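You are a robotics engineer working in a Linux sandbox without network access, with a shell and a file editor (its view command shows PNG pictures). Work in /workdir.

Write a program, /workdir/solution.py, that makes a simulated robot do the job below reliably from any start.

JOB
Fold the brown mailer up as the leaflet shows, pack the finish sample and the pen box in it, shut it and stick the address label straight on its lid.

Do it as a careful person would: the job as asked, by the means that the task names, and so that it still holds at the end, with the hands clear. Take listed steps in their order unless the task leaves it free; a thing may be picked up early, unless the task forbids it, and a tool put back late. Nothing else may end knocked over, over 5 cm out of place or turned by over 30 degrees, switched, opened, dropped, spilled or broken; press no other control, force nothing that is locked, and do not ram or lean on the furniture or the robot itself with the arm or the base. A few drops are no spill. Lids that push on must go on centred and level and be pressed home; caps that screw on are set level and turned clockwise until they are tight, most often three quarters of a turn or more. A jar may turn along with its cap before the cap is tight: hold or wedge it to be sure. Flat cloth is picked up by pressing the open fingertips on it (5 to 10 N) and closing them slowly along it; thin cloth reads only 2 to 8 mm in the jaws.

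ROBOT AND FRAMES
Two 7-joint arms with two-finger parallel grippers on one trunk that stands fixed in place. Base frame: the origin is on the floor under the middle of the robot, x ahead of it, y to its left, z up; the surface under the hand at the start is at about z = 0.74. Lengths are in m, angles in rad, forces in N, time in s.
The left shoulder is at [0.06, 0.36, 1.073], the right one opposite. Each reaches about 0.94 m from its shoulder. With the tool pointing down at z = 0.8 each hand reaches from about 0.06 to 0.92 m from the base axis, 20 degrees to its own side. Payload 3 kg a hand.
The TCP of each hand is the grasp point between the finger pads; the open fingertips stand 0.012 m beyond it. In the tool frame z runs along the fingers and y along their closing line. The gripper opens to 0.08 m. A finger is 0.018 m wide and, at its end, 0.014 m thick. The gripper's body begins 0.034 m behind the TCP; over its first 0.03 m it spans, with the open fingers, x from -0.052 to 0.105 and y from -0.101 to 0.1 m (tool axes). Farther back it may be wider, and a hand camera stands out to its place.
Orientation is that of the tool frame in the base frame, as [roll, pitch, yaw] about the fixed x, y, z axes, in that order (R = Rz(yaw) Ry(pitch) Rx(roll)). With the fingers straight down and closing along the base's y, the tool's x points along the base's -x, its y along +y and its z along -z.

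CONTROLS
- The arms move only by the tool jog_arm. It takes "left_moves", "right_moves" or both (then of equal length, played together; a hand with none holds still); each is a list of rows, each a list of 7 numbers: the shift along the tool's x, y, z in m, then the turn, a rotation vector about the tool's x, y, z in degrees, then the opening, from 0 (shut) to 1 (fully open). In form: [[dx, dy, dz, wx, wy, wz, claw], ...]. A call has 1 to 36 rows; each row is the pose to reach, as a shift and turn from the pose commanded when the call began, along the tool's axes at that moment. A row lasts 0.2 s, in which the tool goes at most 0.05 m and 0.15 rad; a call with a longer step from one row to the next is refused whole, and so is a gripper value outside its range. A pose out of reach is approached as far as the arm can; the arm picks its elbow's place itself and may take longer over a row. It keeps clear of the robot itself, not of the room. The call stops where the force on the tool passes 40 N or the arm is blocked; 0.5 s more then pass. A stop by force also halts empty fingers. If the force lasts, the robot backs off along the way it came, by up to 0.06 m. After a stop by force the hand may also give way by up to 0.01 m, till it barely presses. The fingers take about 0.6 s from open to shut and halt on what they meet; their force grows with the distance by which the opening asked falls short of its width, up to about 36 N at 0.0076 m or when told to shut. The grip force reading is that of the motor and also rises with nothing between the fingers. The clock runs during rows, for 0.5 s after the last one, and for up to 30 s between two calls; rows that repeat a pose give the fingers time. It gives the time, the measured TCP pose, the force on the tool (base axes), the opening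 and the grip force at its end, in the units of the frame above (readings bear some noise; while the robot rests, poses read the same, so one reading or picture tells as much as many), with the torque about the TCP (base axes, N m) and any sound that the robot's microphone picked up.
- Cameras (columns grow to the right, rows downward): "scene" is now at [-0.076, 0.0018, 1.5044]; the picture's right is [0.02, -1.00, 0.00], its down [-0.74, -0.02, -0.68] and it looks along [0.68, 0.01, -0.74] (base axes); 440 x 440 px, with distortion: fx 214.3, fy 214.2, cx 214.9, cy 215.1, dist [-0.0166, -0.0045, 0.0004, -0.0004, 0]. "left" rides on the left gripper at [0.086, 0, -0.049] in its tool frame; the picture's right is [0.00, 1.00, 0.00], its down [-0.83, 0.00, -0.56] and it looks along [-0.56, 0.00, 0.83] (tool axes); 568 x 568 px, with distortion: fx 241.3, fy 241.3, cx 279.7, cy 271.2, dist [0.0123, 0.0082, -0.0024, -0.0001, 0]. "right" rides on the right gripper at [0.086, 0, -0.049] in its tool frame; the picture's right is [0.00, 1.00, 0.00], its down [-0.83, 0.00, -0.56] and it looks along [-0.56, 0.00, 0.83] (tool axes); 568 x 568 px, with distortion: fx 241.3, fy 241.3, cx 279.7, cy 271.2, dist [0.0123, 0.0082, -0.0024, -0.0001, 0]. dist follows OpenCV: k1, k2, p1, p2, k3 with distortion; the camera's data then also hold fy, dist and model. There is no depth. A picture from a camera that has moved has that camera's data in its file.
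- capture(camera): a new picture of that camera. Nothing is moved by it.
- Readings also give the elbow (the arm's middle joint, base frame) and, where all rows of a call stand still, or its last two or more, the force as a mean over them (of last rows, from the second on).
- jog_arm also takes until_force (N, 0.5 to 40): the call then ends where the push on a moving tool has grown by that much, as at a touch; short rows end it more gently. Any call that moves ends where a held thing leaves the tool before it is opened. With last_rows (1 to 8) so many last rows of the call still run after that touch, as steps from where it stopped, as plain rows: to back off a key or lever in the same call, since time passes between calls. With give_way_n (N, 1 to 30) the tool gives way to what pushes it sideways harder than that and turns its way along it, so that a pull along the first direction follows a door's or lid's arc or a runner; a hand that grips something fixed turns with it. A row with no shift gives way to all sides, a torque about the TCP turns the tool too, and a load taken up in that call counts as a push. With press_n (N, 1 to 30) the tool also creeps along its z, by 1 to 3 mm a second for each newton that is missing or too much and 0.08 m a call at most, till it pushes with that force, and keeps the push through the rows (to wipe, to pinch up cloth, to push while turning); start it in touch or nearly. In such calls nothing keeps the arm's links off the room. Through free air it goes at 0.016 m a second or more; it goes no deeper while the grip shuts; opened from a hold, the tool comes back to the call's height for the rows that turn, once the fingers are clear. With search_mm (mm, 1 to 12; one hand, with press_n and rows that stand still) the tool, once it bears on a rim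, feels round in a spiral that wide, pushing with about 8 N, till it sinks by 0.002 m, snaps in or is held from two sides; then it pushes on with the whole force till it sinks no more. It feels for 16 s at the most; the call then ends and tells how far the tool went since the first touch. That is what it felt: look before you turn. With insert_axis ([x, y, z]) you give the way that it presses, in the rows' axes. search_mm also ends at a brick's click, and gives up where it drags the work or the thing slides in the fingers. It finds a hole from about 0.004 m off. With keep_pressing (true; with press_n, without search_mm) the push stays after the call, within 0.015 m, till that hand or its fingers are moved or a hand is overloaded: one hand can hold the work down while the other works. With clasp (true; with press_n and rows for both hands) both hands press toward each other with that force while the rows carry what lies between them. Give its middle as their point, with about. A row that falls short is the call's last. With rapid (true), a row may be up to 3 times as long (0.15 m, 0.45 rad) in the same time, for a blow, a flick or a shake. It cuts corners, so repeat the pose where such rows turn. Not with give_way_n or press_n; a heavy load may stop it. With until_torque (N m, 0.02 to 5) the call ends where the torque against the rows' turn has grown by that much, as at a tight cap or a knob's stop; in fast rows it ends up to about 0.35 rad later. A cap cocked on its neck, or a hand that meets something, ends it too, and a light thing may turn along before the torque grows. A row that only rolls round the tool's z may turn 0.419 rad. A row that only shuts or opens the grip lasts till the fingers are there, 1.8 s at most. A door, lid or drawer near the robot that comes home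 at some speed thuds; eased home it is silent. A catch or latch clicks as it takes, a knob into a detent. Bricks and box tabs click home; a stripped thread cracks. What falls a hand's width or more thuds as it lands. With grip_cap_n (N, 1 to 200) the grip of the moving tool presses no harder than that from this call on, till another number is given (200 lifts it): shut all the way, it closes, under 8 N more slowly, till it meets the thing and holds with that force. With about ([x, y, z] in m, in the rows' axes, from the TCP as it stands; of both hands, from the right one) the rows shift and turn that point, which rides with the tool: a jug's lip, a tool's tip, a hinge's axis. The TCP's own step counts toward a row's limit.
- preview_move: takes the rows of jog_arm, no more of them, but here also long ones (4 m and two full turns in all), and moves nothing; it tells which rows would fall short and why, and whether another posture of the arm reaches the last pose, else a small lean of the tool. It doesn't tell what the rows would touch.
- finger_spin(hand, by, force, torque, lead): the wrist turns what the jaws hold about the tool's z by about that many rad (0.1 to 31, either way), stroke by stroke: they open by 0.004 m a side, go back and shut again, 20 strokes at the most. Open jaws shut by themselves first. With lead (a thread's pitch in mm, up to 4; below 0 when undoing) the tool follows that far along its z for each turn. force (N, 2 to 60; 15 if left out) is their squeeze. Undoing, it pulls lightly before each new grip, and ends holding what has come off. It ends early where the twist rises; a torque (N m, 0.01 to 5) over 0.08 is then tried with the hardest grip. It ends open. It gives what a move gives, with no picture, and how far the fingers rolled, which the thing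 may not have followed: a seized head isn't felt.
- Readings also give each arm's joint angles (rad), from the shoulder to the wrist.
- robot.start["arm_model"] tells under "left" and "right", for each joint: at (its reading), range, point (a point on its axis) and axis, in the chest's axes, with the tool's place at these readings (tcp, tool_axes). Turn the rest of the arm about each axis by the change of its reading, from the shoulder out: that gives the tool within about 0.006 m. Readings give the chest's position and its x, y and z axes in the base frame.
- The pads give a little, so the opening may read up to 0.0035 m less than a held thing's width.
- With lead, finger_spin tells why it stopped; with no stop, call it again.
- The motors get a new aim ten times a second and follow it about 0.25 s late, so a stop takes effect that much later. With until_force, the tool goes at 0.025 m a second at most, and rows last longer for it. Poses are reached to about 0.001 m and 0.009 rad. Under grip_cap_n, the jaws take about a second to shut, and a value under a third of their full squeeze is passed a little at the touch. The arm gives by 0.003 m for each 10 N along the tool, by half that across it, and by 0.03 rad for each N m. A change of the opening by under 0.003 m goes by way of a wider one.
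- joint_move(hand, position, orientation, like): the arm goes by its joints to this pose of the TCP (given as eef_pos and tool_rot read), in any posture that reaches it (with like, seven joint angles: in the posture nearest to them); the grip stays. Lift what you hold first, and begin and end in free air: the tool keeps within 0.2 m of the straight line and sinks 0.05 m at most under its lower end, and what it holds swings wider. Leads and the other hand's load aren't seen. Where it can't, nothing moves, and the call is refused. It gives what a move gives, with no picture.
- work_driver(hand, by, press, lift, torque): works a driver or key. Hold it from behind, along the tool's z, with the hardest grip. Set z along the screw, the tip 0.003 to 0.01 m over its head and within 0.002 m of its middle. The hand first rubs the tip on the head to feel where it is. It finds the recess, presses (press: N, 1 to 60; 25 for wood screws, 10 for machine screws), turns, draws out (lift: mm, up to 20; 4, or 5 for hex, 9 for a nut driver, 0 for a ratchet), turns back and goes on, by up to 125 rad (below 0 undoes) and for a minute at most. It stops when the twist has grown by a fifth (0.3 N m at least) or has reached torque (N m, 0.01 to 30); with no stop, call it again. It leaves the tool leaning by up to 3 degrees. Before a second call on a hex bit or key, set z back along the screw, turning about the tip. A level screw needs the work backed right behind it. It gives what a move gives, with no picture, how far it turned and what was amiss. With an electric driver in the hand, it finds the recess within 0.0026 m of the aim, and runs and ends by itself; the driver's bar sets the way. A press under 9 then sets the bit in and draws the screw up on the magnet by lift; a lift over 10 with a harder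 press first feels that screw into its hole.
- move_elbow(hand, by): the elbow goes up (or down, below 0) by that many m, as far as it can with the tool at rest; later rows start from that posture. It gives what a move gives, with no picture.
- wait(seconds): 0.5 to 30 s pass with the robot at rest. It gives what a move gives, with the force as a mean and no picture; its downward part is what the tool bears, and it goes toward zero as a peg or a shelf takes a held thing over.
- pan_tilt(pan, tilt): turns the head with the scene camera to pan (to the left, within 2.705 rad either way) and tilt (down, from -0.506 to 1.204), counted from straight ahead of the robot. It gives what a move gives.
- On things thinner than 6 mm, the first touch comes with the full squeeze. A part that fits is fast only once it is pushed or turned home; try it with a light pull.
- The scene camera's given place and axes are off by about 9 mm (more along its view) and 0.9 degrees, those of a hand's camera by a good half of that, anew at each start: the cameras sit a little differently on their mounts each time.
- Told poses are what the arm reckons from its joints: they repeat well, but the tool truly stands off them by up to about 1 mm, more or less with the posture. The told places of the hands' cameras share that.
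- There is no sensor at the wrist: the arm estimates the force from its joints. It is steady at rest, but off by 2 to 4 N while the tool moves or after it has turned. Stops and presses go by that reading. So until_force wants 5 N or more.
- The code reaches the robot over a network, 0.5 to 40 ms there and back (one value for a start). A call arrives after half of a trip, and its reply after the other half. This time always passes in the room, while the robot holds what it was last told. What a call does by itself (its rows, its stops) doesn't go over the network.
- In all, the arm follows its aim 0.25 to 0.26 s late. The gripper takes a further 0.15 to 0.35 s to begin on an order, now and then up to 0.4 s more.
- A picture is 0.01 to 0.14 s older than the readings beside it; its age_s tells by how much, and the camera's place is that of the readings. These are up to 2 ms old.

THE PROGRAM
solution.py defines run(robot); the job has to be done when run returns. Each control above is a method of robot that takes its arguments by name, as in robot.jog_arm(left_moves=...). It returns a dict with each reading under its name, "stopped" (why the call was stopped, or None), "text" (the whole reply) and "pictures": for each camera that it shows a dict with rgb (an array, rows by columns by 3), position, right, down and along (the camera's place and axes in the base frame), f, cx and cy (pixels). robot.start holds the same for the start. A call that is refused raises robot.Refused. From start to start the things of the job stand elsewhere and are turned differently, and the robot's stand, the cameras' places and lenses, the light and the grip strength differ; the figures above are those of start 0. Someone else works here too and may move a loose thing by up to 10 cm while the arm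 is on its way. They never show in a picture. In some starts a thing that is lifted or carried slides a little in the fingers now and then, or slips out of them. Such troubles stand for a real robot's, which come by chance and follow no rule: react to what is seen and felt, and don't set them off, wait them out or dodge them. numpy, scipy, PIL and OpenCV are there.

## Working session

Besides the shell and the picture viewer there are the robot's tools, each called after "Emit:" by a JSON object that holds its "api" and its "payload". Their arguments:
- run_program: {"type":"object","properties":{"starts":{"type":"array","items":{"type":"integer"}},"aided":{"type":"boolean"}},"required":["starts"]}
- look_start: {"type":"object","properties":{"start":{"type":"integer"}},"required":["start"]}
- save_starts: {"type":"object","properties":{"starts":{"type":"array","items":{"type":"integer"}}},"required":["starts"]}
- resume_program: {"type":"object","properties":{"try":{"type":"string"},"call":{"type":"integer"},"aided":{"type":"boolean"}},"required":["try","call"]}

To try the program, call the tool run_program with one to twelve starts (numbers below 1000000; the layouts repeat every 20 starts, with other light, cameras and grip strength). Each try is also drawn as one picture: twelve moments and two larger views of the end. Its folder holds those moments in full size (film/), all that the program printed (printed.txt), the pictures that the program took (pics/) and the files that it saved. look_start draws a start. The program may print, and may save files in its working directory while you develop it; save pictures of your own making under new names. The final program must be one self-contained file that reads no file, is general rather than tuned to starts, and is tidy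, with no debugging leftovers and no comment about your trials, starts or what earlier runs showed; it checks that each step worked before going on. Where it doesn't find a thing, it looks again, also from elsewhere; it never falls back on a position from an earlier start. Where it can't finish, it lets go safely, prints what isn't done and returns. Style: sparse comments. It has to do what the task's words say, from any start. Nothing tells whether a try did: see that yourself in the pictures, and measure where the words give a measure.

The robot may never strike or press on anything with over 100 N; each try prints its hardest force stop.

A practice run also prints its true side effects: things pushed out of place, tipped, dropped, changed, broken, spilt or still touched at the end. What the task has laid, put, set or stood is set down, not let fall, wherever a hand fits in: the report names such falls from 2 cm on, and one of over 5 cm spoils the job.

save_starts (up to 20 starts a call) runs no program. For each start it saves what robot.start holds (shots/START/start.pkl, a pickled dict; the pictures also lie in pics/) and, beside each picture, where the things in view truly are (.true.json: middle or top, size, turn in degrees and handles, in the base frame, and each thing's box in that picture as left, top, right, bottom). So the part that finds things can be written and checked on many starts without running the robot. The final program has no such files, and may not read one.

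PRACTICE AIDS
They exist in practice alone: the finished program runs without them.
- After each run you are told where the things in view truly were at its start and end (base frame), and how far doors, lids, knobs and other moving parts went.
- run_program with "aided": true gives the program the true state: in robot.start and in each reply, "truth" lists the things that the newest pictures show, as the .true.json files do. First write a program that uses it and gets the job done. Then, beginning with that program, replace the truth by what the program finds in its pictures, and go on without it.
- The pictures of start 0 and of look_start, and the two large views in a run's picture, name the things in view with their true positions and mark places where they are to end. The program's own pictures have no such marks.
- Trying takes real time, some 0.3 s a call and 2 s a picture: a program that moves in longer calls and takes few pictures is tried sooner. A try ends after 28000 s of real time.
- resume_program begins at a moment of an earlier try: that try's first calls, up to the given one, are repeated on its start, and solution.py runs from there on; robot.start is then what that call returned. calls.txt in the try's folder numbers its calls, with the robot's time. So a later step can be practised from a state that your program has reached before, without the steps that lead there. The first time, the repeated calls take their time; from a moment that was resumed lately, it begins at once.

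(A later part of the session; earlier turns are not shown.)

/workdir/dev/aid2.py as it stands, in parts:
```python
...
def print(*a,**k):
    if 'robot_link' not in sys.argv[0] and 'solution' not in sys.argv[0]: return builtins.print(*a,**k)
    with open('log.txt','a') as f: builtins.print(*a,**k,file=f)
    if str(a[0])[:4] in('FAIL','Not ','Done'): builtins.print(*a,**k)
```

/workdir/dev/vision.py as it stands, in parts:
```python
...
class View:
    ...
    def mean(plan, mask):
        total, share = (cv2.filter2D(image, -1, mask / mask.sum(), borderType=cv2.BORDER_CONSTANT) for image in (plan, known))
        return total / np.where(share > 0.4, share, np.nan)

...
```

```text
truly, parts that move: brown mailer left back ear turns from 90 (shut) to 0 (open) degrees: 0 at the start, -1.2 to 172 on the way, 89.5 at the end; brown mailer left inner wall turns from 90 (shut) to 0 (open) degrees: -0 at the start, -0 to 121.7 on the way, 94.3 at the end; brown mailer left lid wing turns from 90 (shut) to 0 (open) degrees: 0 at the start, 0 to 172 on the way, 103.2 at the end; brown mailer left wall top turns from 90 (shut) to 0 (open) degrees: -0 at the start, -0.3 to 87.2 on the way, 85 at the end; brown mailer left outer wall turns from 90 (shut) to 0 (open) degrees: -0 at the start, -0.3 to 90.5 on the way, 89.5 at the end; brown mailer back wall turns from 90 (shut) to 0 (open) degrees: -0 at the start, -3.5 to 96.2 on the way, 89 at the end; brown mailer lid turns from 90 (shut) to 0 (open) degrees: -0 at the start, -2.2 to 93.7 on the way, 93.7 at the end; brown mailer left front ear turns from 90 (shut) to 0 (open) degrees: -0 at the start, -0 to 172 on the way, 89.5 at the end

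start 543210: the program ran to its end; ended at 154 s after 92 calls; force stops 1, the hardest at 40 N; side effects: none; picture: runs/096_start543210/film.png
truly, at the start (base frame, m): brown mailer middle [0.44, -0.015, 0.741], turned -151.0 degrees; finish sample middle [0.388, 0.272, 0.748], turned 35.0 degrees; brown mailer inside top [0.442, -0.019, 0.743], turned -151.0 degrees; pen box middle [0.57, 0.246, 0.748], turned 92.0 degrees; address label middle [0.471, -0.465, 0.815], turned -63.0 degrees; brown mailer tuck flap middle [0.554, -0.222, 0.741], turned to -0.0 degrees (shut 90.0, open 0.0); brown mailer lid middle [0.518, -0.155, 0.741], turned to -0.0 degrees (shut 90.0, open 0.0); brown mailer left lid wing middle [0.6, -0.11, 0.741], turned to 0.0 degrees (shut 90.0, open 0.0); leaflet middle [0.808, -0.1, 0.873], turned -90.0 degrees; brown mailer right lid wing middle [0.436, -0.201, 0.741], turned to 0.0 degrees (shut 90.0, open 0.0); brown mailer back wall middle [0.479, -0.086, 0.741], turned to -0.0 degrees (shut 90.0, open 0.0); label feeder middle [0.509, -0.445, 0.777], turned -63.0 degrees; brown mailer left back ear middle [0.568, -0.035, 0.741], turned to 0.0 degrees (shut 90.0, open 0.0); brown mailer right back ear middle [0.389, -0.134, 0.741], turned to 0.0 degrees (shut 90.0, open 0.0); brown mailer left inner wall middle [0.595, 0.071, 0.741], turned to -0.0 degrees (shut 90.0, open 0.0); brown mailer left front ear middle [0.491, 0.104, 0.741], turned to -0.0 degrees (shut 90.0, open 0.0)
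truly, at the end (base frame, m): brown mailer middle [0.34, 0.08, 0.742], turned -89.0 degrees; finish sample middle [0.591, 0.45, 0.748], turned 0.0 degrees; brown mailer inside top [0.344, 0.08, 0.743], turned -89.0 degrees; pen box middle [0.61, 0.45, 0.765], turned 90.0 degrees; address label middle [0.471, -0.465, 0.815], turned -63.0 degrees; brown mailer lid middle [0.5, 0.083, 0.742], turned to 0.0 degrees (shut 90.0, open 0.0); brown mailer left lid wing middle [0.499, 0.176, 0.742], turned to 0.3 degrees (shut 90.0, open 0.0); brown mailer tuck flap middle [0.576, 0.084, 0.742], turned to 1.1 degrees (shut 90.0, open 0.0); brown mailer back wall middle [0.421, 0.082, 0.742], turned to 0.1 degrees (shut 90.0, open 0.0); brown mailer left back ear middle [0.418, 0.184, 0.742], turned to 0.1 degrees (shut 90.0, open 0.0); brown mailer front wall middle [0.259, 0.079, 0.742], turned to 0.9 degrees (shut 90.0, open 0.0); brown mailer right lid wing middle [0.502, -0.011, 0.742], turned to 0.1 degrees (shut 90.0, open 0.0); brown mailer right front ear middle [0.262, -0.023, 0.742], turned to -0.0 degrees (shut 90.0, open 0.0); brown mailer right back ear middle [0.421, -0.021, 0.742], turned to 0.1 degrees (shut 90.0, open 0.0); brown mailer left front ear middle [0.259, 0.182, 0.742], turned to 0.0 degrees (shut 90.0, open 0.0); brown mailer left outer wall middle [0.338, 0.193, 0.742], turned to -0.0 degrees (shut 90.0, open 0.0)
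truly, parts that move: brown mailer tuck flap turns from 90 (shut) to 0 (open) degrees: -0 at the start, -0 to 1.1 on the way, 1.1 at the end; brown mailer lid turns from 90 (shut) to 0 (open) degrees: -0 at the start, -0 to 8.7 on the way, 0 at the end; brown mailer left lid wing turns from 90 (shut) to 0 (open) degrees: 0 at the start, 0 to 0.3 on the way, 0.3 at the end; brown mailer right lid wing turns from 90 (shut) to 0 (open) degrees: 0 at the start, -0.1 to 0.1 on the way, 0.1 at the end; brown mailer back wall turns from 90 (shut) to 0 (open) degrees: -0 at the start, -0 to 6.4 on the way, 0.1 at the end; brown mailer left back ear turns from 90 (shut) to 0 (open) degrees: 0 at the start, 0 to 0.1 on the way, 0.1 at the end; brown mailer right back ear turns from 90 (shut) to 0 (open) degrees: 0 at the start, 0 to 0.1 on the way, 0.1 at the end; brown mailer left inner wall turns from 90 (shut) to 0 (open) degrees: -0 at the start, -0 to 0.3 on the way, 0.2 at the end
FAILED a move was cut short: stopped in row 4 (left hand): the force on the tool passed its limit

start 712: the program ran to its end; ended at 578 s after 365 calls; force stops 0; side effects: none; picture: runs/096_start712/film.png
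truly, at the start (base frame, m): brown mailer middle [0.501, -0.041, 0.741], turned -118.0 degrees; finish sample middle [0.344, 0.233, 0.748], turned -120.0 degrees; brown mailer inside top [0.505, -0.043, 0.743], turned -118.0 degrees; pen box middle [0.528, 0.239, 0.748], turned 122.0 degrees; address label middle [0.547, -0.362, 0.815], turned -56.0 degrees; brown mailer right back ear middle [0.523, -0.168, 0.741], turned to 0.0 degrees (shut 90.0, open 0.0); label feeder middle [0.583, -0.338, 0.777], turned -56.0 degrees; brown mailer right wall top middle [0.432, -0.169, 0.741], turned to -0.0 degrees (shut 90.0, open 0.0); brown mailer right inner wall middle [0.417, -0.198, 0.741], turned to -0.0 degrees (shut 90.0, open 0.0); brown mailer right outer wall middle [0.448, -0.14, 0.741], turned to -0.0 degrees (shut 90.0, open 0.0); brown mailer right lid wing middle [0.599, -0.199, 0.741], turned to 0.0 degrees (shut 90.0, open 0.0); brown mailer left inner wall middle [0.585, 0.116, 0.741], turned to -0.0 degrees (shut 90.0, open 0.0); brown mailer left front ear middle [0.479, 0.087, 0.741], turned to -0.0 degrees (shut 90.0, open 0.0); brown mailer left wall top middle [0.57, 0.088, 0.741], turned to -0.0 degrees (shut 90.0, open 0.0); brown mailer back wall middle [0.573, -0.079, 0.741], turned to -0.0 degrees (shut 90.0, open 0.0); brown mailer right front ear middle [0.383, -0.094, 0.741], turned to -0.0 degrees (shut 90.0, open 0.0)
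truly, at the end (base frame, m): brown mailer middle [0.486, 0.095, 0.741], turned -88.0 degrees; address label middle [0.488, 0.075, 0.8], turned -86.0 degrees; label feeder middle [0.583, -0.338, 0.777], turned -56.0 degrees; brown mailer left wall top middle [0.483, 0.175, 0.801], turned to 87.2 degrees (shut 90.0, open 0.0); brown mailer left outer wall middle [0.483, 0.178, 0.771], turned to 89.5 degrees (shut 90.0, open 0.0); brown mailer left inner wall middle [0.483, 0.171, 0.772], turned to 92.1 degrees (shut 90.0, open 0.0); brown mailer left lid wing middle [0.485, 0.162, 0.777], turned to 103.2 degrees (shut 90.0, open 0.0); brown mailer left front ear middle [0.451, 0.174, 0.772], turned to 89.5 degrees (shut 90.0, open 0.0); brown mailer lid middle [0.487, 0.095, 0.798], turned to 92.2 degrees (shut 90.0, open 0.0); brown mailer back wall middle [0.537, 0.097, 0.771], turned to 90.5 degrees (shut 90.0, open 0.0); brown mailer tuck flap middle [0.437, 0.093, 0.77], turned to 87.1 degrees (shut 90.0, open 0.0); brown mailer front wall middle [0.431, 0.093, 0.77], turned to 83.6 degrees (shut 90.0, open 0.0); brown mailer right wall top middle [0.489, 0.015, 0.801], turned to 89.9 degrees (shut 90.0, open 0.0); brown mailer right lid wing middle [0.49, 0.024, 0.777], turned to 93.6 degrees (shut 90.0, open 0.0); brown mailer right inner wall middle [0.489, 0.019, 0.772], turned to 89.4 degrees (shut 90.0, open 0.0); painted swatch middle [0.915, 0.47, 0.749], turned -109.0 degrees
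truly, parts that move: brown mailer right back ear turns from 90 (shut) to 0 (open) degrees: 0 at the start, -8.1 to 172 on the way, 89.5 at the end; brown mailer right wall top turns from 90 (shut) to 0 (open) degrees: -0 at the start, -0.4 to 98.2 on the way, 89.9 at the end; brown mailer right inner wall turns from 90 (shut) to 0 (open) degrees: -0 at the start, -0 to 109.8 on the way, 89.4 at the end; brown mailer right outer wall turns from 90 (shut) to 0 (open) degrees: -0 at the start, -3 to 90.8 on the way, 89.5 at the end; brown mailer right lid wing turns from 90 (shut) to 0 (open) degrees: 0 at the start, -0.7 to 172 on the way, 93.6 at the end; brown mailer left inner wall turns from 90 (shut) to 0 (open) degrees: -0 at the start, -0 to 121.4 on the way, 92.1 at the end; brown mailer left front ear turns from 90 (shut) to 0 (open) degrees: -0 at the start, -0 to 172 on the way, 89.5 at the end; brown mailer left wall top turns from 90 (shut) to 0 (open) degrees: -0 at the start, -0.3 to 89.2 on the way, 87.2 at the end

start 90013: the program ran to its end; ended at 642 s after 389 calls; force stops 0; side effects: none; picture: runs/096_start90013/film.png
truly, at the start (base frame, m): brown mailer middle [0.499, -0.042, 0.741], turned 70.0 degrees; finish sample middle [0.448, 0.384, 0.748], turned -58.0 degrees; brown mailer inside top [0.495, -0.041, 0.743], turned 70.0 degrees; pen box middle [0.436, 0.179, 0.748], turned 136.0 degrees; address label middle [0.538, -0.314, 0.815], turned -120.0 degrees; brown mailer left front ear middle [0.539, -0.165, 0.741], turned to -0.0 degrees (shut 90.0, open 0.0); brown mailer left outer wall middle [0.461, -0.148, 0.741], turned to -0.0 degrees (shut 90.0, open 0.0); brown mailer left wall top middle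 [0.45, -0.179, 0.741], turned to -0.0 degrees (shut 90.0, open 0.0); brown mailer front wall middle [0.575, -0.069, 0.741], turned to 0.0 degrees (shut 90.0, open 0.0); brown mailer left inner wall middle [0.439, -0.209, 0.741], turned to -0.0 degrees (shut 90.0, open 0.0); brown mailer left back ear middle [0.389, -0.111, 0.741], turned to 0.0 degrees (shut 90.0, open 0.0); label feeder middle [0.576, -0.336, 0.777], turned -120.0 degrees; brown mailer back wall middle [0.423, -0.014, 0.741], turned to -0.0 degrees (shut 90.0, open 0.0); brown mailer right front ear middle [0.609, 0.027, 0.741], turned to -0.0 degrees (shut 90.0, open 0.0); brown mailer right inner wall middle [0.559, 0.125, 0.741], turned to -0.0 degrees (shut 90.0, open 0.0); brown mailer right outer wall middle [0.537, 0.064, 0.741], turned to -0.0 degrees (shut 90.0, open 0.0)
truly, at the end (base frame, m): brown mailer middle [0.475, 0.117, 0.741], turned -87.0 degrees; address label middle [0.476, 0.098, 0.8], turned -88.0 degrees; label feeder middle [0.576, -0.336, 0.777], turned -120.0 degrees; brown mailer left wall top middle [0.471, 0.197, 0.801], turned to 88.2 degrees (shut 90.0, open 0.0); brown mailer left outer wall middle [0.471, 0.2, 0.771], turned to 89.5 degrees (shut 90.0, open 0.0); brown mailer left lid wing middle [0.475, 0.184, 0.777], turned to 103.2 degrees (shut 90.0, open 0.0); brown mailer left inner wall middle [0.471, 0.193, 0.772], turned to 91.1 degrees (shut 90.0, open 0.0); brown mailer left front ear middle [0.439, 0.195, 0.772], turned to 89.5 degrees (shut 90.0, open 0.0); brown mailer lid middle [0.478, 0.117, 0.798], turned to 93.5 degrees (shut 90.0, open 0.0); brown mailer back wall middle [0.527, 0.12, 0.771], turned to 89.2 degrees (shut 90.0, open 0.0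); brown mailer tuck flap middle [0.428, 0.114, 0.77], turned to 85.7 degrees (shut 90.0, open 0.0); brown mailer front wall middle [0.421, 0.114, 0.77], turned to 83.6 degrees (shut 90.0, open 0.0); leaflet middle [0.825, -0.091, 0.873], turned -91.0 degrees; brown mailer right wall top middle [0.48, 0.037, 0.801], turned to 90.0 degrees (shut 90.0, open 0.0); brown mailer right lid wing middle [0.482, 0.047, 0.777], turned to 94.2 degrees (shut 90.0, open 0.0); brown mailer right inner wall middle [0.48, 0.04, 0.772], turned to 89.3 degrees (shut 90.0, open 0.0)
truly, parts that move: brown mailer left front ear turns from 90 (shut) to 0 (open) degrees: -0 at the start, -0.1 to 172 on the way, 89.5 at the end; brown mailer left outer wall turns from 90 (shut) to 0 (open) degrees: -0 at the start, -0.2 to 90.5 on the way, 89.5 at the end; brown mailer left wall top turns from 90 (shut) to 0 (open) degrees: -0 at the start, -0.4 to 90.5 on the way, 88.2 at the end; brown mailer front wall turns from 90 (shut) to 0 (open) degrees: 0 at the start, 0 to 121 on the way, 83.6 at the end; brown mailer left inner wall turns from 90 (shut) to 0 (open) degrees: -0 at the start, -0 to 121.3 on the way, 91.1 at the end; brown mailer left back ear turns from 90 (shut) to 0 (open) degrees: 0 at the start, -1 to 172 on the way, 89.5 at the end; brown mailer back wall turns from 90 (shut) to 0 (open) degrees: -0 at the start, -4 to 95.9 on the way, 89.2 at the end; brown mailer right front ear turns from 90 (shut) to 0 (open) degrees: -0 at the start, -0.1 to 172 on the way, 89.5 at the end

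start 315: the program ran to its end; ended at 38 s after 28 calls; force stops 0; side effects: none; picture: runs/096_start315/film.png
truly, at the start (base frame, m): brown mailer middle [0.503, 0.001, 0.741], turned 60.0 degrees; finish sample middle [0.521, 0.348, 0.748], turned 60.0 degrees; brown mailer inside top [0.5, 0.003, 0.743], turned 60.0 degrees; pen box middle [0.739, 0.063, 0.748], turned -72.0 degrees; address label middle [0.499, -0.349, 0.815], turned -97.0 degrees; label feeder middle [0.541, -0.354, 0.777], turned -97.0 degrees; brown mailer left front ear middle [0.521, -0.127, 0.741], turned to -0.0 degrees (shut 90.0, open 0.0); brown mailer front wall middle [0.573, -0.039, 0.741], turned to 0.0 degrees (shut 90.0, open 0.0); brown mailer left wall top middle [0.431, -0.125, 0.741], turned to -0.0 degrees (shut 90.0, open 0.0); brown mailer left inner wall middle [0.415, -0.153, 0.741], turned to -0.0 degrees (shut 90.0, open 0.0); brown mailer left outer wall middle [0.447, -0.097, 0.741], turned to -0.0 degrees (shut 90.0, open 0.0); leaflet middle [0.902, -0.076, 0.873], turned -94.0 degrees; brown mailer right inner wall middle [0.592, 0.155, 0.741], turned to -0.0 degrees (shut 90.0, open 0.0); brown mailer right back ear middle [0.485, 0.13, 0.741], turned to 0.0 degrees (shut 90.0, open 0.0); brown mailer right lid wing middle [0.411, 0.162, 0.741], turned to 0.0 degrees (shut 90.0, open 0.0); brown mailer right wall top middle [0.576, 0.128, 0.741], turned to -0.0 degrees (shut 90.0, open 0.0)
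truly, at the end (base frame, m): brown mailer middle [0.503, 0.001, 0.741], turned 60.0 degrees; finish sample middle [0.521, 0.348, 0.748], turned 60.0 degrees; brown mailer inside top [0.5, 0.003, 0.743], turned 60.0 degrees; pen box middle [0.739, 0.063, 0.748], turned -72.0 degrees; address label middle [0.499, -0.349, 0.815], turned -97.0 degrees; brown mailer left outer wall middle [0.447, -0.097, 0.741], turned to -0.0 degrees (shut 90.0, open 0.0); brown mailer right lid wing middle [0.411, 0.162, 0.741], turned to 0.0 degrees (shut 90.0, open 0.0); brown mailer left wall top middle [0.431, -0.125, 0.741], turned to -0.0 degrees (shut 90.0, open 0.0); brown mailer right back ear middle [0.485, 0.13, 0.741], turned to 0.0 degrees (shut 90.0, open 0.0); brown mailer left inner wall middle [0.415, -0.153, 0.741], turned to -0.0 degrees (shut 90.0, open 0.0); brown mailer left back ear middle [0.383, -0.048, 0.741], turned to 0.0 degrees (shut 90.0, open 0.0); brown mailer left front ear middle [0.521, -0.127, 0.741], turned to -0.0 degrees (shut 90.0, open 0.0); brown mailer lid middle [0.364, 0.081, 0.741], turned to -0.0 degrees (shut 90.0, open 0.0); brown mailer back wall middle [0.433, 0.042, 0.741], turned to -0.0 degrees (shut 90.0, open 0.0); brown mailer right outer wall middle [0.56, 0.099, 0.741], turned to -0.0 degrees (shut 90.0, open 0.0); brown mailer right wall top middle [0.576, 0.128, 0.741], turned to -0.0 degrees (shut 90.0, open 0.0)
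truly, parts that move: brown mailer left front ear turns from 90 (shut) to 0 (open) degrees: -0 at the start, -0 to -0 on the way, -0 at the end; brown mailer front wall turns from 90 (shut) to 0 (open) degrees: 0 at the start, 0 to 0 on the way, 0 at the end; brown mailer left wall top turns from 90 (shut) to 0 (open) degrees: -0 at the start, -0 to -0 on the way, -0 at the end; brown mailer left inner wall turns from 90 (shut) to 0 (open) degrees: -0 at the start, -0 to -0 on the way, -0 at the end; brown mailer left outer wall turns from 90 (shut) to 0 (open) degrees: -0 at the start, -0 to -0 on the way, -0 at the end; brown mailer right inner wall turns from 90 (shut) to 0 (open) degrees: -0 at the start, -0 to -0 on the way, -0 at the end; brown mailer right back ear turns from 90 (shut) to 0 (open) degrees: 0 at the start, 0 to 0 on the way, 0 at the end; brown mailer right lid wing turns from 90 (shut) to 0 (open) degrees: 0 at the start, 0 to 0 on the way, 0 at the end
FAILED the views of the flat mailer do not agree

start 4556: the program ran to its end; ended at 587 s after 366 calls; force stops 0; side effects: none; picture: runs/096_start4556/film.png
truly, at the start (base frame, m): brown mailer middle [0.455, 0.114, 0.741], turned -66.0 degrees; finish sample middle [0.369, 0.372, 0.748], turned 56.0 degrees; brown mailer inside top [0.458, 0.116, 0.743], turned -66.0 degrees; pen box middle [0.522, 0.359, 0.748], turned -124.0 degrees; address label middle [0.426, -0.245, 0.815], turned -100.0 degrees; brown mailer right inner wall middle [0.528, -0.048, 0.741], turned to -0.0 degrees (shut 90.0, open 0.0); brown mailer right wall top middle [0.514, -0.019, 0.741], turned to -0.0 degrees (shut 90.0, open 0.0); brown mailer right front ear middle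 [0.424, -0.012, 0.741], turned to -0.0 degrees (shut 90.0, open 0.0); brown mailer right outer wall middle [0.501, 0.011, 0.741], turned to -0.0 degrees (shut 90.0, open 0.0); label feeder middle [0.469, -0.252, 0.777], turned -100.0 degrees; brown mailer right back ear middle [0.569, 0.053, 0.741], turned to 0.0 degrees (shut 90.0, open 0.0); brown mailer front wall middle [0.381, 0.081, 0.741], turned to 0.0 degrees (shut 90.0, open 0.0); brown mailer back wall middle [0.529, 0.147, 0.741], turned to -0.0 degrees (shut 90.0, open 0.0); brown mailer left lid wing middle [0.563, 0.265, 0.741], turned to 0.0 degrees (shut 90.0, open 0.0); brown mailer right lid wing middle [0.64, 0.094, 0.741], turned to 0.0 degrees (shut 90.0, open 0.0); brown mailer left back ear middle [0.485, 0.24, 0.741], turned to 0.0 degrees (shut 90.0, open 0.0)
truly, at the end (base frame, m): brown mailer middle [0.46, 0.113, 0.741], turned -85.0 degrees; address label middle [0.463, 0.094, 0.8], turned -85.0 degrees; label feeder middle [0.469, -0.252, 0.777], turned -100.0 degrees; brown mailer left wall top middle [0.453, 0.193, 0.801], turned to 87.8 degrees (shut 90.0, open 0.0); brown mailer left outer wall middle [0.453, 0.197, 0.771], turned to 89.5 degrees (shut 90.0, open 0.0); brown mailer left lid wing middle [0.457, 0.18, 0.777], turned to 103.2 degrees (shut 90.0, open 0.0); brown mailer left inner wall middle [0.453, 0.189, 0.772], turned to 91.5 degrees (shut 90.0, open 0.0); brown mailer left front ear middle [0.421, 0.19, 0.772], turned to 89.5 degrees (shut 90.0, open 0.0); brown mailer lid middle [0.462, 0.114, 0.798], turned to 93.5 degrees (shut 90.0, open 0.0); brown mailer back wall middle [0.512, 0.118, 0.771], turned to 89.1 degrees (shut 90.0, open 0.0); sealed lacquer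 tin middle [0.855, -0.48, 0.778], turned -62.0 degrees; brown mailer tuck flap middle [0.412, 0.109, 0.77], turned to 85.6 degrees (shut 90.0, open 0.0); brown mailer front wall middle [0.405, 0.108, 0.77], turned to 83.5 degrees (shut 90.0, open 0.0); brown mailer right wall top middle [0.467, 0.033, 0.801], turned to 89.8 degrees (shut 90.0, open 0.0); brown mailer right lid wing middle [0.469, 0.044, 0.777], turned to 94.5 degrees (shut 90.0, open 0.0); brown mailer right inner wall middle [0.467, 0.037, 0.772], turned to 89.5 degrees (shut 90.0, open 0.0)
truly, parts that move: brown mailer right inner wall turns from 90 (shut) to 0 (open) degrees: -0 at the start, -0 to 109.4 on the way, 89.5 at the end; brown mailer right wall top turns from 90 (shut) to 0 (open) degrees: -0 at the start, -0 to 98.1 on the way, 89.8 at the end; brown mailer right front ear turns from 90 (shut) to 0 (open) degrees: -0 at the start, -0.2 to 172 on the way, 89.6 at the end; brown mailer right outer wall turns from 90 (shut) to 0 (open) degrees: -0 at the start, -3.1 to 90.7 on the way, 89.5 at the end; brown mailer right back ear turns from 90 (shut) to 0 (open) degrees: 0 at the start, -8.5 to 172 on the way, 89.4 at the end; brown mailer front wall turns from 90 (shut) to 0 (open) degrees: 0 at the start, 0 to 120.9 on the way, 83.5 at the end; brown mailer back wall turns from 90 (shut) to 0 (open) degrees: -0 at the start, -3.1 to 95.9 on the way, 89.1 at the end; brown mailer left lid wing turns from 90 (shut) to 0 (open) degrees: 0 at the start, -0.5 to 172 on the way, 103.2 at the end

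start 777777: the program ran to its end; ended at 592 s after 363 calls; force stops 0; side effects: none; picture: runs/096_start777777/film.png
truly, at the start (base frame, m): brown mailer middle [0.432, -0.067, 0.741], turned -110.0 degrees; finish sample middle [0.648, 0.194, 0.748], turned -149.0 degrees; brown mailer inside top [0.436, -0.069, 0.743], turned -110.0 degrees; pen box middle [0.446, 0.314, 0.748], turned -149.0 degrees; address label middle [0.458, -0.386, 0.815], turned -75.0 degrees; label feeder middle [0.499, -0.375, 0.777], turned -75.0 degrees; brown mailer right lid wing middle [0.55, -0.211, 0.741], turned to 0.0 degrees (shut 90.0, open 0.0); brown mailer right back ear middle [0.471, -0.191, 0.741], turned to 0.0 degrees (shut 90.0, open 0.0); brown mailer tuck flap middle [0.653, -0.15, 0.741], turned to -0.0 degrees (shut 90.0, open 0.0); brown mailer lid middle [0.583, -0.123, 0.741], turned to -0.0 degrees (shut 90.0, open 0.0); brown mailer right inner wall middle [0.37, -0.234, 0.741], turned to -0.0 degrees (shut 90.0, open 0.0); brown mailer right wall top middle [0.381, -0.204, 0.741], turned to -0.0 degrees (shut 90.0, open 0.0); brown mailer right outer wall middle [0.393, -0.173, 0.741], turned to -0.0 degrees (shut 90.0, open 0.0); brown mailer back wall middle [0.508, -0.096, 0.741], turned to -0.0 degrees (shut 90.0, open 0.0); brown mailer left lid wing middle [0.615, -0.036, 0.741], turned to 0.0 degrees (shut 90.0, open 0.0); brown mailer right front ear middle [0.322, -0.136, 0.741], turned to -0.0 degrees (shut 90.0, open 0.0)
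truly, at the end (base frame, m): brown mailer middle [0.489, 0.091, 0.741], turned -85.0 degrees; address label middle [0.493, 0.072, 0.8], turned -86.0 degrees; label feeder middle [0.499, -0.375, 0.777], turned -75.0 degrees; brown mailer left wall top middle [0.482, 0.171, 0.801], turned to 87.1 degrees (shut 90.0, open 0.0); brown mailer left outer wall middle [0.481, 0.174, 0.771], turned to 89.5 degrees (shut 90.0, open 0.0); brown mailer left inner wall middle [0.482, 0.167, 0.772], turned to 92.2 degrees (shut 90.0, open 0.0); brown mailer left lid wing middle [0.486, 0.158, 0.777], turned to 103.2 degrees (shut 90.0, open 0.0); brown mailer left front ear middle [0.45, 0.168, 0.772], turned to 89.5 degrees (shut 90.0, open 0.0); brown mailer lid middle [0.491, 0.091, 0.798], turned to 92.9 degrees (shut 90.0, open 0.0); brown mailer back wall middle [0.54, 0.095, 0.771], turned to 89.7 degrees (shut 90.0, open 0.0); brown mailer tuck flap middle [0.441, 0.087, 0.77], turned to 86.3 degrees (shut 90.0, open 0.0); brown mailer front wall middle [0.434, 0.086, 0.77], turned to 83.5 degrees (shut 90.0, open 0.0); brown mailer right wall top middle [0.496, 0.011, 0.801], turned to 89.9 degrees (shut 90.0, open 0.0); brown mailer right lid wing middle [0.498, 0.021, 0.777], turned to 94.3 degrees (shut 90.0, open 0.0); brown mailer right inner wall middle [0.496, 0.015, 0.772], turned to 89.4 degrees (shut 90.0, open 0.0); painted swatch middle [0.915, 0.47, 0.749], turned -109.0 degrees
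truly, parts that move: brown mailer right lid wing turns from 90 (shut) to 0 (open) degrees: 0 at the start, -0.5 to 172 on the way, 94.3 at the end; brown mailer right back ear turns from 90 (shut) to 0 (open) degrees: 0 at the start, -8.3 to 172 on the way, 89.5 at the end; brown mailer tuck flap turns from 90 (shut) to 0 (open) degrees: -0 at the start, -30.1 to 115.7 on the way, 86.3 at the end; brown mailer lid turns from 90 (shut) to 0 (open) degrees: -0 at the start, -2.4 to 92.9 on the way, 92.9 at the end; brown mailer right inner wall turns from 90 (shut) to 0 (open) degrees: -0 at the start, -0 to 110.7 on the way, 89.4 at the end; brown mailer right wall top turns from 90 (shut) to 0 (open) degrees: -0 at the start, -0.4 to 98.1 on the way, 89.9 at the end; brown mailer right outer wall turns from 90 (shut) to 0 (open) degrees: -0 at the start, -2.3 to 90.7 on the way, 89.5 at the end; brown mailer back wall turns from 90 (shut) to 0 (open) degrees: -0 at the start, -3.8 to 96.1 on the way, 89.7 at the end

start 258: the program ran to its end; ended at 607 s after 383 calls; force stops 0; side effects: none; picture: runs/096_start258/film.png
truly, at the start (base frame, m): brown mailer middle [0.514, 0.048, 0.741], turned -153.0 degrees; finish sample middle [0.417, 0.247, 0.748], turned 64.0 degrees; brown mailer inside top [0.516, 0.044, 0.743], turned -153.0 degrees; pen box middle [0.627, 0.404, 0.748], turned 110.0 degrees; address label middle [0.466, -0.316, 0.815], turned -78.0 degrees; brown mailer lid middle [0.586, -0.096, 0.741], turned to -0.0 degrees (shut 90.0, open 0.0); brown mailer tuck flap middle [0.62, -0.163, 0.741], turned to -0.0 degrees (shut 90.0, open 0.0); brown mailer right lid wing middle [0.503, -0.138, 0.741], turned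 to 0.0 degrees (shut 90.0, open 0.0); brown mailer back wall middle [0.55, -0.025, 0.741], turned to -0.0 degrees (shut 90.0, open 0.0); brown mailer left lid wing middle [0.67, -0.054, 0.741], turned to 0.0 degrees (shut 90.0, open 0.0); brown mailer right back ear middle [0.458, -0.07, 0.741], turned to 0.0 degrees (shut 90.0, open 0.0); label feeder middle [0.508, -0.307, 0.777], turned -78.0 degrees; brown mailer left back ear middle [0.641, 0.023, 0.741], turned to 0.0 degrees (shut 90.0, open 0.0); brown mailer left front ear middle [0.569, 0.165, 0.741], turned to -0.0 degrees (shut 90.0, open 0.0); brown mailer front wall middle [0.477, 0.12, 0.741], turned to 0.0 degrees (shut 90.0, open 0.0); brown mailer right outer wall middle [0.413, -0.003, 0.741], turned to -0.0 degrees (shut 90.0, open 0.0)
truly, at the end (base frame, m): brown mailer middle [0.487, 0.087, 0.741], turned -88.0 degrees; address label middle [0.49, 0.067, 0.8], turned -87.0 degrees; label feeder middle [0.508, -0.307, 0.777], turned -78.0 degrees; brown mailer left wall top middle [0.484, 0.168, 0.801], turned to 79.0 degrees (shut 90.0, open 0.0); brown mailer left outer wall middle [0.484, 0.171, 0.771], turned to 89.6 degrees (shut 90.0, open 0.0); brown mailer left inner wall middle [0.484, 0.164, 0.773], turned to 100.2 degrees (shut 90.0, open 0.0); brown mailer left lid wing middle [0.487, 0.155, 0.777], turned to 103.2 degrees (shut 90.0, open 0.0); brown mailer left front ear middle [0.452, 0.166, 0.772], turned to 89.6 degrees (shut 90.0, open 0.0); brown mailer lid middle [0.489, 0.087, 0.798], turned to 92.3 degrees (shut 90.0, open 0.0); brown mailer back wall middle [0.539, 0.09, 0.771], turned to 90.4 degrees (shut 90.0, open 0.0); brown mailer tuck flap middle [0.439, 0.085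, 0.77], turned to 87.0 degrees (shut 90.0, open 0.0); brown mailer front wall middle [0.433, 0.085, 0.77], turned to 83.4 degrees (shut 90.0, open 0.0); brown mailer right wall top middle [0.491, 0.007, 0.801], turned to 89.5 degrees (shut 90.0, open 0.0); brown mailer right lid wing middle [0.492, 0.017, 0.777], turned to 94.5 degrees (shut 90.0, open 0.0); brown mailer right inner wall middle [0.491, 0.011, 0.772], turned to 89.8 degrees (shut 90.0, open 0.0); brown mailer right outer wall middle [0.491, 0.004, 0.771], turned to 89.5 degrees (shut 90.0, open 0.0)
truly, parts that move: brown mailer lid turns from 90 (shut) to 0 (open) degrees: -0 at the start, -2 to 92.3 on the way, 92.3 at the end; brown mailer tuck flap turns from 90 (shut) to 0 (open) degrees: -0 at the start, -30.6 to 115.7 on the way, 87 at the end; brown mailer right lid wing turns from 90 (shut) to 0 (open) degrees: 0 at the start, 0 to 172 on the way, 94.5 at the end; brown mailer back wall turns from 90 (shut) to 0 (open) degrees: -0 at the start, -4.3 to 96.1 on the way, 90.4 at the end; brown mailer left lid wing turns from 90 (shut) to 0 (open) degrees: 0 at the start, -0.2 to 172 on the way, 103.2 at the end; brown mailer right back ear turns from 90 (shut) to 0 (open) degrees: 0 at the start, -8.5 to 172 on the way, 89.5 at the end; brown mailer left back ear turns from 90 (shut) to 0 (open) degrees: 0 at the start, -1 to 172 on the way, 89.5 at the end; brown mailer left front ear turns from 90 (shut) to 0 (open) degrees: -0 at the start, -0 to 172 on the way, 89.6 at the end
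```

```bash
cd /workdir; ./lg 096_start315; W=200 ./lg 096_start543210 2 | tail -14; tail -8 runs/096_start543210/calls.txt; for s in 140 258 20004 1003; do echo "--- $s"; W=130 ./lg 096_start$s 7 7 | grep -E "^(rolled|shut|hard|z[0-9]|STOP|   heard|FAIL|pinch.*BW)" | sed 's/BW? FW? //; s/stopped in row//; s/the force on the tool changed.*/touch/'; done; grep -h "^survey" runs/09[6]*/*/log.txt runs/096*/log.txt 2>/dev/null| cut -c1-11 | tr '\n' ' '
```

```text
== s0 [0.1,-0.3,0.1,2.3,0.0,1.1,0.1] [0.1,0.2,0.1,2.0,-0.0,0.9,0.2] t=0.0
survey 0.52 [-6.7, -11.8, 0.2, -0.6, 0.8, -0.2, 0.1, 0.0, 0.0, -0.0, -0.5, 3.8, -1.1, -4.7, 0.3, 0.1, 0.1, 0.1, -0.5]
survey 0.55 [-6.8, -11.8, 0.1, -4.2, -0.4, 2.6, -0.2, 0.4, -0.1, 0.0, -0.6, 4.0, -1.4, -4.8, 0.3, 0.0, 0.1, 0.0, -0.6]
survey 0.53 [-6.9, -11.9, 0.2, -0.8, 0.5, 0.8, -0.0, 0.1, 0.0, 0.0, -0.5, 3.7, -1.5, -5.1, 0.3, 0.0, 0.1, 0.1, -0.5]
FAILED the views of the flat mailer do not agree
== s2 [-0.1,0.3,-0.1,2.2,0.0,0.5,1.4] [-0.2,0.0,0.0,2.5,0.0,0.6,1.2] t=70.5
loc#11 t=75 0.99 d(-0.2 -0.4 0.0)
dragged 289 t=92  l(0 5 13|0.0)e(-1 3 4/1) r(6 4 14|0.0)e(1 2 5/0)
loc#12 t=95 0.98 d(-1.8 8.4 -2.0)
dragged 272 t=108  l(-1 6 10|0.0)e(0 4 4/1) r(0 -5 13|0.0)e(-1 0 5/0)
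loc#13 t=111 0.94 d(-4.2 5.2 -3.5)
dragged 288 t=119  l(-2 6 15|0.0)e(-1 4 5/1) r(1 4 12|0.0)e(-1 2 5/0) SINGl[-0.1,0.3,0.6,3.0,-0.1,0.1,0.8]
untwist left [-0.466, 0.106, 1.037, 3.0, 0.316, 0.253, 0.525] [-0.726, -0.01, 0.724, 2.189, 0.009, 0.96, -0.003]
[-0.724, -0.01, 0.724, 2.189, 0.009, 0.962, -0.003]
loc#14 t=129 0.94 d(-0.6 2.5 -0.2)
== s3 [-0.5,-0.1,0.9,2.8,0.4,0.7,0.3] [0.3,0.1,0.4,2.5,0.2,0.7,0.8] t=129.1
under t=146  l(0 0 9|56.4)e(0 1 4/0) r(0 0 2|54.0)
STOP 147.3 stopped in row 4 (left hand): the force on the tool passed its limit at 40 N (the readings [] []
FAILED a move was cut short: stopped in row 4 (left hand): the force on the tool passed its limit
85 147.3 s jog_arm
86 147.3 s capture
87 147.4 s capture
88 147.4 s capture
89 148.5 s jog_arm
90 150.7 s jog_arm
91 152.0 s jog_arm
92 154.1 s jog_arm
--- 140
rolled t=277  l(0 -3 -2|28.1) r(-1 2 -3|2.8)
shut t=282  l(-3 -2 -7|9.8) r(-1 1 1|2.8)
STOP 284.0  7 (left hand): touch
pinch t=285  l(2 0 3|8.6) r(-1 1 -2|2.8)
z21.5 d0.0 t=307  l(-3 -2 33|9.0)e(0 3 12/1) r(5 2 3|3.8)
z20.1 d1.7 t=322  l(0 -2 30|9.2)e(1 3 13/1) r(5 1 6|4.0)
   heard click
z19.2 d0.4 t=336  l(-2 1 30|9.2)e(1 3 12/1) r(5 2 5|4.0)
z18.5 d1.5 t=352  l(-3 0 32|9.2)e(1 3 13/1) r(5 3 6|4.1)
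--- 258
rolled t=292  l(-2 -5 2|28.3) r(0 1 0|2.8)
shut t=296  l(-3 -4 -5|9.8)e(0 0 -2/0) r(2 0 2|2.8)e(0 0 2/1)
STOP 298.4  9 (left hand): touch
pinch t=299  l(-1 0 3|8.8) r(0 1 -2|2.8)
z21.4 d0.0 t=321  l(-4 -2 33|9.1)e(1 3 12/1) r(0 1 -3|3.8)
   heard click
z19.7 d1.6 t=336  l(-4 0 31|9.1)e(1 3 12/1) r(-3 3 -3|4.2)
--- 20004
rolled t=236  l(5 5 2|27.8) r(-3 1 0|2.7)
shut t=241  l(4 4 -4|13.8) r(-3 1 4|2.7)e(0 0 2/1)
hard t=243  l(3 5 -6|8.7)e(0 0 -2/1) r(-1 1 5|2.7)e(0 0 2/1)
STOP 245.5  8 (left hand): touch
pinch t=246  l(1 0 1|9.0) r(-1 0 0|2.7)
z16.7 d3.6 t=269  l(-6 -2 31|9.3)e(0 2 11/1) r(0 -4 0|3.9)e(2 0 -0/1)
   heard click
z15.6 d2.4 t=284  l(-2 -3 30|9.5)e(1 2 13/1) r(0 -2 1|3.9)e(2 2 -0/1)
--- 1003
rolled t=325  l(2 -2 1|28.1) r(1 2 1|2.7)
shut t=329  l(1 -1 -1|13.8) r(1 2 5|2.7)e(-1 0 2/1)
hard t=332  l(1 -1 -4|8.8)e(0 0 -2/1) r(2 1 6|2.7)e(0 0 2/0)
STOP 334.4  9 (left hand): touch
pinch t=335  l(-1 0 1|8.9) r(3 2 2|2.7)
z17.0 d3.7 t=358  l(-5 -4 30|9.3)e(0 2 12/1) r(1 6 -5|4.0)
   heard click
z15.7 d2.4 t=373  l(-4 -5 33|9.3)e(1 3 13/1) r(2 3 -4|4.1)
survey 0.98 survey 0.98 survey 0.95 survey 0.97 survey 0.52 survey 0.55 survey 0.53 survey 0.98 survey 0.98 survey 0.97 survey 0.98 survey 0.97 
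```

```bash
cd /workdir && cat mont.py; ls runs/096_start315/pics | head -20; ls runs/096_start543210/pics | tail -8; python - <<'E'
import cv2,glob,numpy as np
a=sorted(glob.glob('runs/096_start315/pics/*.png'))[3:8]; b=sorted(glob.glob('runs/096_start543210/pics/*.png'))[-3:]
print(a,b)
ims=[cv2.resize(cv2.imread(f),(480,480)) for f in a[:3]+b]
cv2.imwrite('pics/a.png',np.vstack([np.hstack(ims[:3]),np.hstack(ims[3:])]))
E
```

```text
import sys,glob
from PIL import Image,ImageDraw
def mont(f,cols=3,size=568,out='pics/a.png'):
    rows=(len(f)+cols-1)//cols
    W=Image.new('RGB',(size*cols,size*rows))
    for i,x in enumerate(f):
        im=Image.open(x)
        if 'scene' not in x and '/pics/' in x: im=im.rotate(180)
        im=im.resize((size,size),Image.LANCZOS); ImageDraw.Draw(im).text((4,4),x.split('/')[-1],fill=(255,255,0))
        W.paste(im,((i%cols)*size,(i//cols)*size))
    W.save(out)
if __name__=='__main__':
    f=sorted(glob.glob(f'runs/{sys.argv[1]}*/pics/*.png')); f=[x for x in f if '/000_' not in x]
    print(len(f))
    if len(sys.argv)>2: f=eval('f[%s]'%sys.argv[2])
    mont(f,int(sys.argv[3]) if len(sys.argv)>3 else 3,int(sys.argv[4]) if len(sys.argv)>4 else 568, sys.argv[5] if len(sys.argv)>5 else 'pics/a.png')
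000_left.json
000_left.png
000_right.json
000_right.png
000_scene.json
000_scene.png
001_scene.json
001_scene.png
003_left.json
003_left.png
004_right.json
004_right.png
007_left.json
007_left.png
008_right.json
008_right.png
009_scene.json
009_scene.png
012_left.json
012_left.png
093_right.json
093_right.png
106_scene.json
106_scene.png
107_left.json
107_left.png
108_right.json
108_right.png
['runs/096_start315/pics/001_scene.png', 'runs/096_start315/pics/003_left.png', 'runs/096_start315/pics/004_right.png', 'runs/096_start315/pics/007_left.png', 'runs/096_start315/pics/008_right.png'] ['runs/096_start543210/pics/106_scene.png', 'runs/096_start543210/pics/107_left.png', 'runs/096_start543210/pics/108_right.png']
```

View /workdir/pics/a.png

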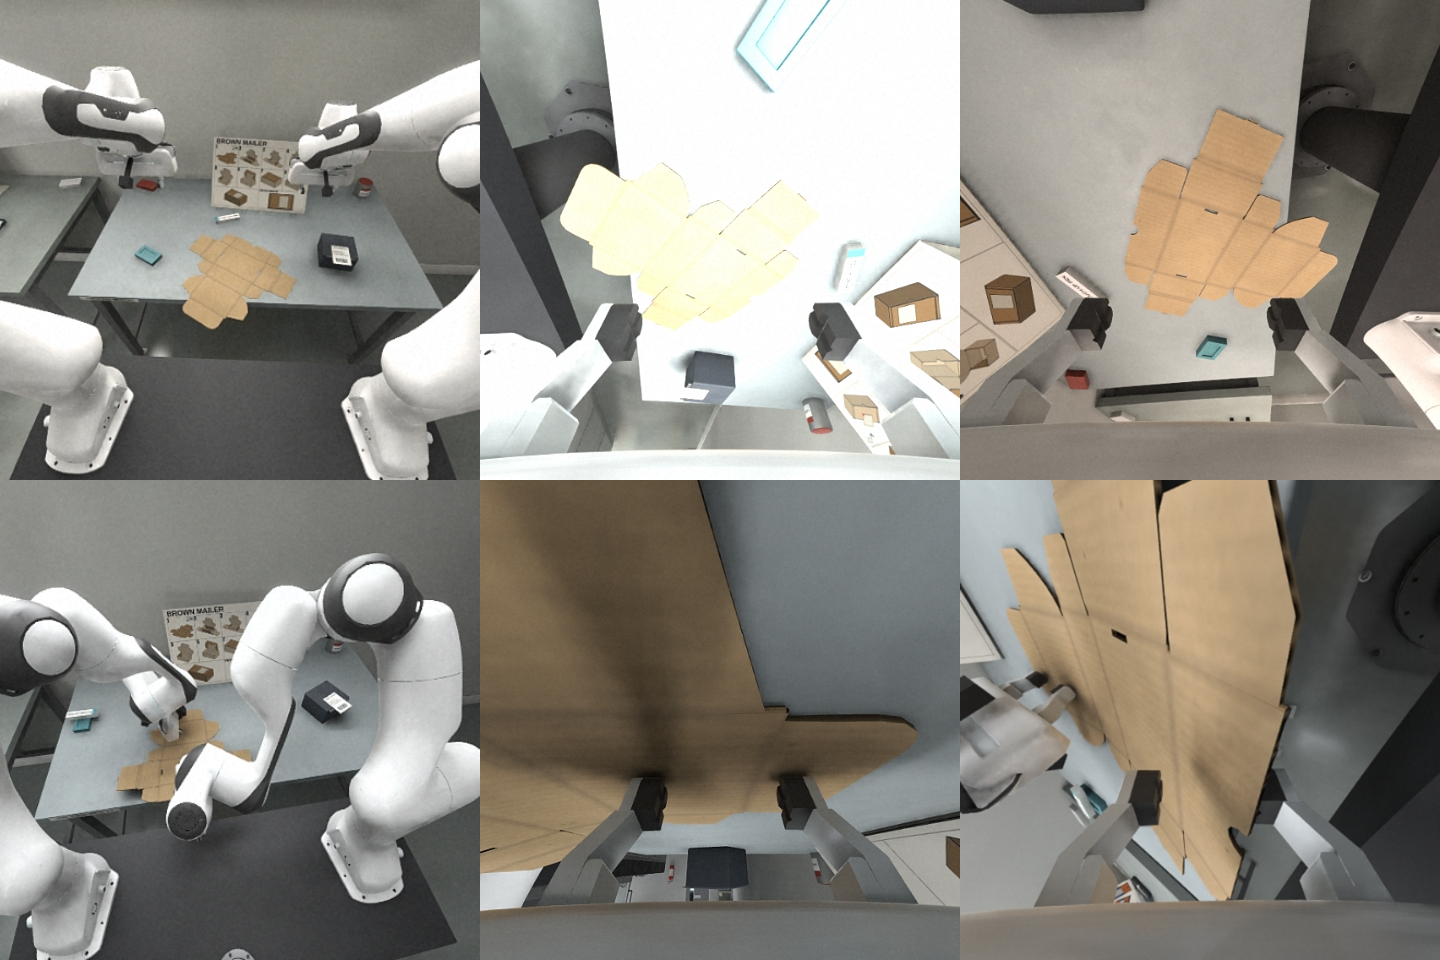

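```bash
cd /workdir && ls shots | tr '\n' ' '; python - <<'E'
import cv2,glob,numpy as np,re
a=sorted(glob.glob('runs/096_start315/pics/*left.png'))
ims=[cv2.resize(cv2.imread(f),(360,360)) for f in a[:8]]
while len(ims)<8: ims.append(ims[0]*0)
cv2.imwrite('pics/a.png',np.vstack([np.hstack(ims[:4]),np.hstack(ims[4:])]))
for d in sorted(glob.glob('runs/096*')+glob.glob('runs/088*')+glob.glob('runs/084*')):
    o=d[5:].ljust(16)
    for c in('scene','left','right'):
        fs=sorted(glob.glob(d+'/pics/*%s.png'%c)); I=[cv2.imread(f) for f in fs]
        m=[i.mean() for i in I]; s=[(i.max(2)>=250).mean() for i in I]
        o+=' %s mean %3.0f-%3.0f sat %.2f/%.2f |'%(c[0],min(m),max(m),np.median(s),max(s))
    print(o)
E
```

```text
0 1 10 11 12 13 14 15 16 17 18 19 2 3 4 5 6 7 8 9 084_start22      s mean 117-126 sat 0.04/0.05 | l mean  67-128 sat 0.00/0.00 | r mean 107-151 sat 0.01/0.13 |
084_start23      s mean 106-118 sat 0.03/0.04 | l mean 117-146 sat 0.00/0.01 | r mean 109-123 sat 0.00/0.00 |
084_start25      s mean 124-134 sat 0.06/0.07 | l mean  91-140 sat 0.00/0.01 | r mean  84-141 sat 0.00/0.02 |
084_start26      s mean 117-127 sat 0.06/0.07 | l mean  90-135 sat 0.00/0.00 | r mean  95-136 sat 0.00/0.05 |
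084_start31      s mean 109-112 sat 0.04/0.04 | l mean  83-148 sat 0.00/0.01 | r mean 100-139 sat 0.00/0.04 |
084_start34      s mean 123-130 sat 0.06/0.07 | l mean  92-153 sat 0.00/0.08 | r mean 101-152 sat 0.00/0.18 |
088_start29      s mean 115-130 sat 0.03/0.05 | l mean  98-158 sat 0.00/0.12 | r mean 106-155 sat 0.02/0.08 |
088_start30      s mean 106-114 sat 0.00/0.00 | l mean 103-177 sat 0.01/0.06 | r mean  84-135 sat 0.00/0.00 |
088_start33      s mean 109-115 sat 0.00/0.00 | l mean  99-168 sat 0.00/0.07 | r mean 108-157 sat 0.01/0.11 |
088_start36      s mean 115-127 sat 0.03/0.04 | l mean  90-149 sat 0.00/0.03 | r mean  89-140 sat 0.00/0.08 |
088_start45      s mean 116-119 sat 0.02/0.04 | l mean 102-180 sat 0.01/0.09 | r mean  88-135 sat 0.00/0.01 |
088_start46      s mean 115-120 sat 0.03/0.04 | l mean  97-155 sat 0.00/0.05 | r mean  95-148 sat 0.00/0.00 |
088_start47      s mean 127-133 sat 0.06/0.07 | l mean  95-156 sat 0.00/0.02 | r mean 102-167 sat 0.00/0.09 |
088_start55      s mean 120-129 sat 0.06/0.06 | l mean  91-145 sat 0.00/0.01 | r mean  87-137 sat 0.00/0.12 |
096_start1003    s mean 127-133 sat 0.04/0.06 | l mean 102-166 sat 0.00/0.06 | r mean  97-155 sat 0.00/0.05 |
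096_start140     s mean 102-110 sat 0.00/0.00 | l mean  90-150 sat 0.00/0.05 | r mean  98-150 sat 0.01/0.11 |
096_start20004   s mean 129-135 sat 0.07/0.08 | l mean 106-162 sat 0.01/0.17 | r mean  95-143 sat 0.00/0.02 |
096_start258     s mean 118-132 sat 0.05/0.06 | l mean  85-131 sat 0.00/0.01 | r mean  88-142 sat 0.00/0.02 |
096_start315     s mean 133-135 sat 0.06/0.06 | l mean 203-229 sat 0.52/0.65 | r mean 135-158 sat 0.01/0.08 |
096_start4556    s mean 125-133 sat 0.06/0.07 | l mean  91-147 sat 0.00/0.09 | r mean  98-157 sat 0.01/0.17 |
096_start543210  s mean 117-129 sat 0.04/0.04 | l mean  99-153 sat 0.00/0.01 | r mean 118-142 sat 0.00/0.00 |
096_start712     s mean 141-154 sat 0.10/0.11 | l mean  92-147 sat 0.00/0.08 | r mean  88-139 sat 0.00/0.04 |
096_start777777  s mean 122-132 sat 0.04/0.05 | l mean  86-147 sat 0.00/0.03 | r mean  97-151 sat 0.00/0.09 |
096_start90013   s mean 119-128 sat 0.04/0.05 | l mean  90-147 sat 0.00/0.05 | r mean 102-152 sat 0.00/0.08 |
```

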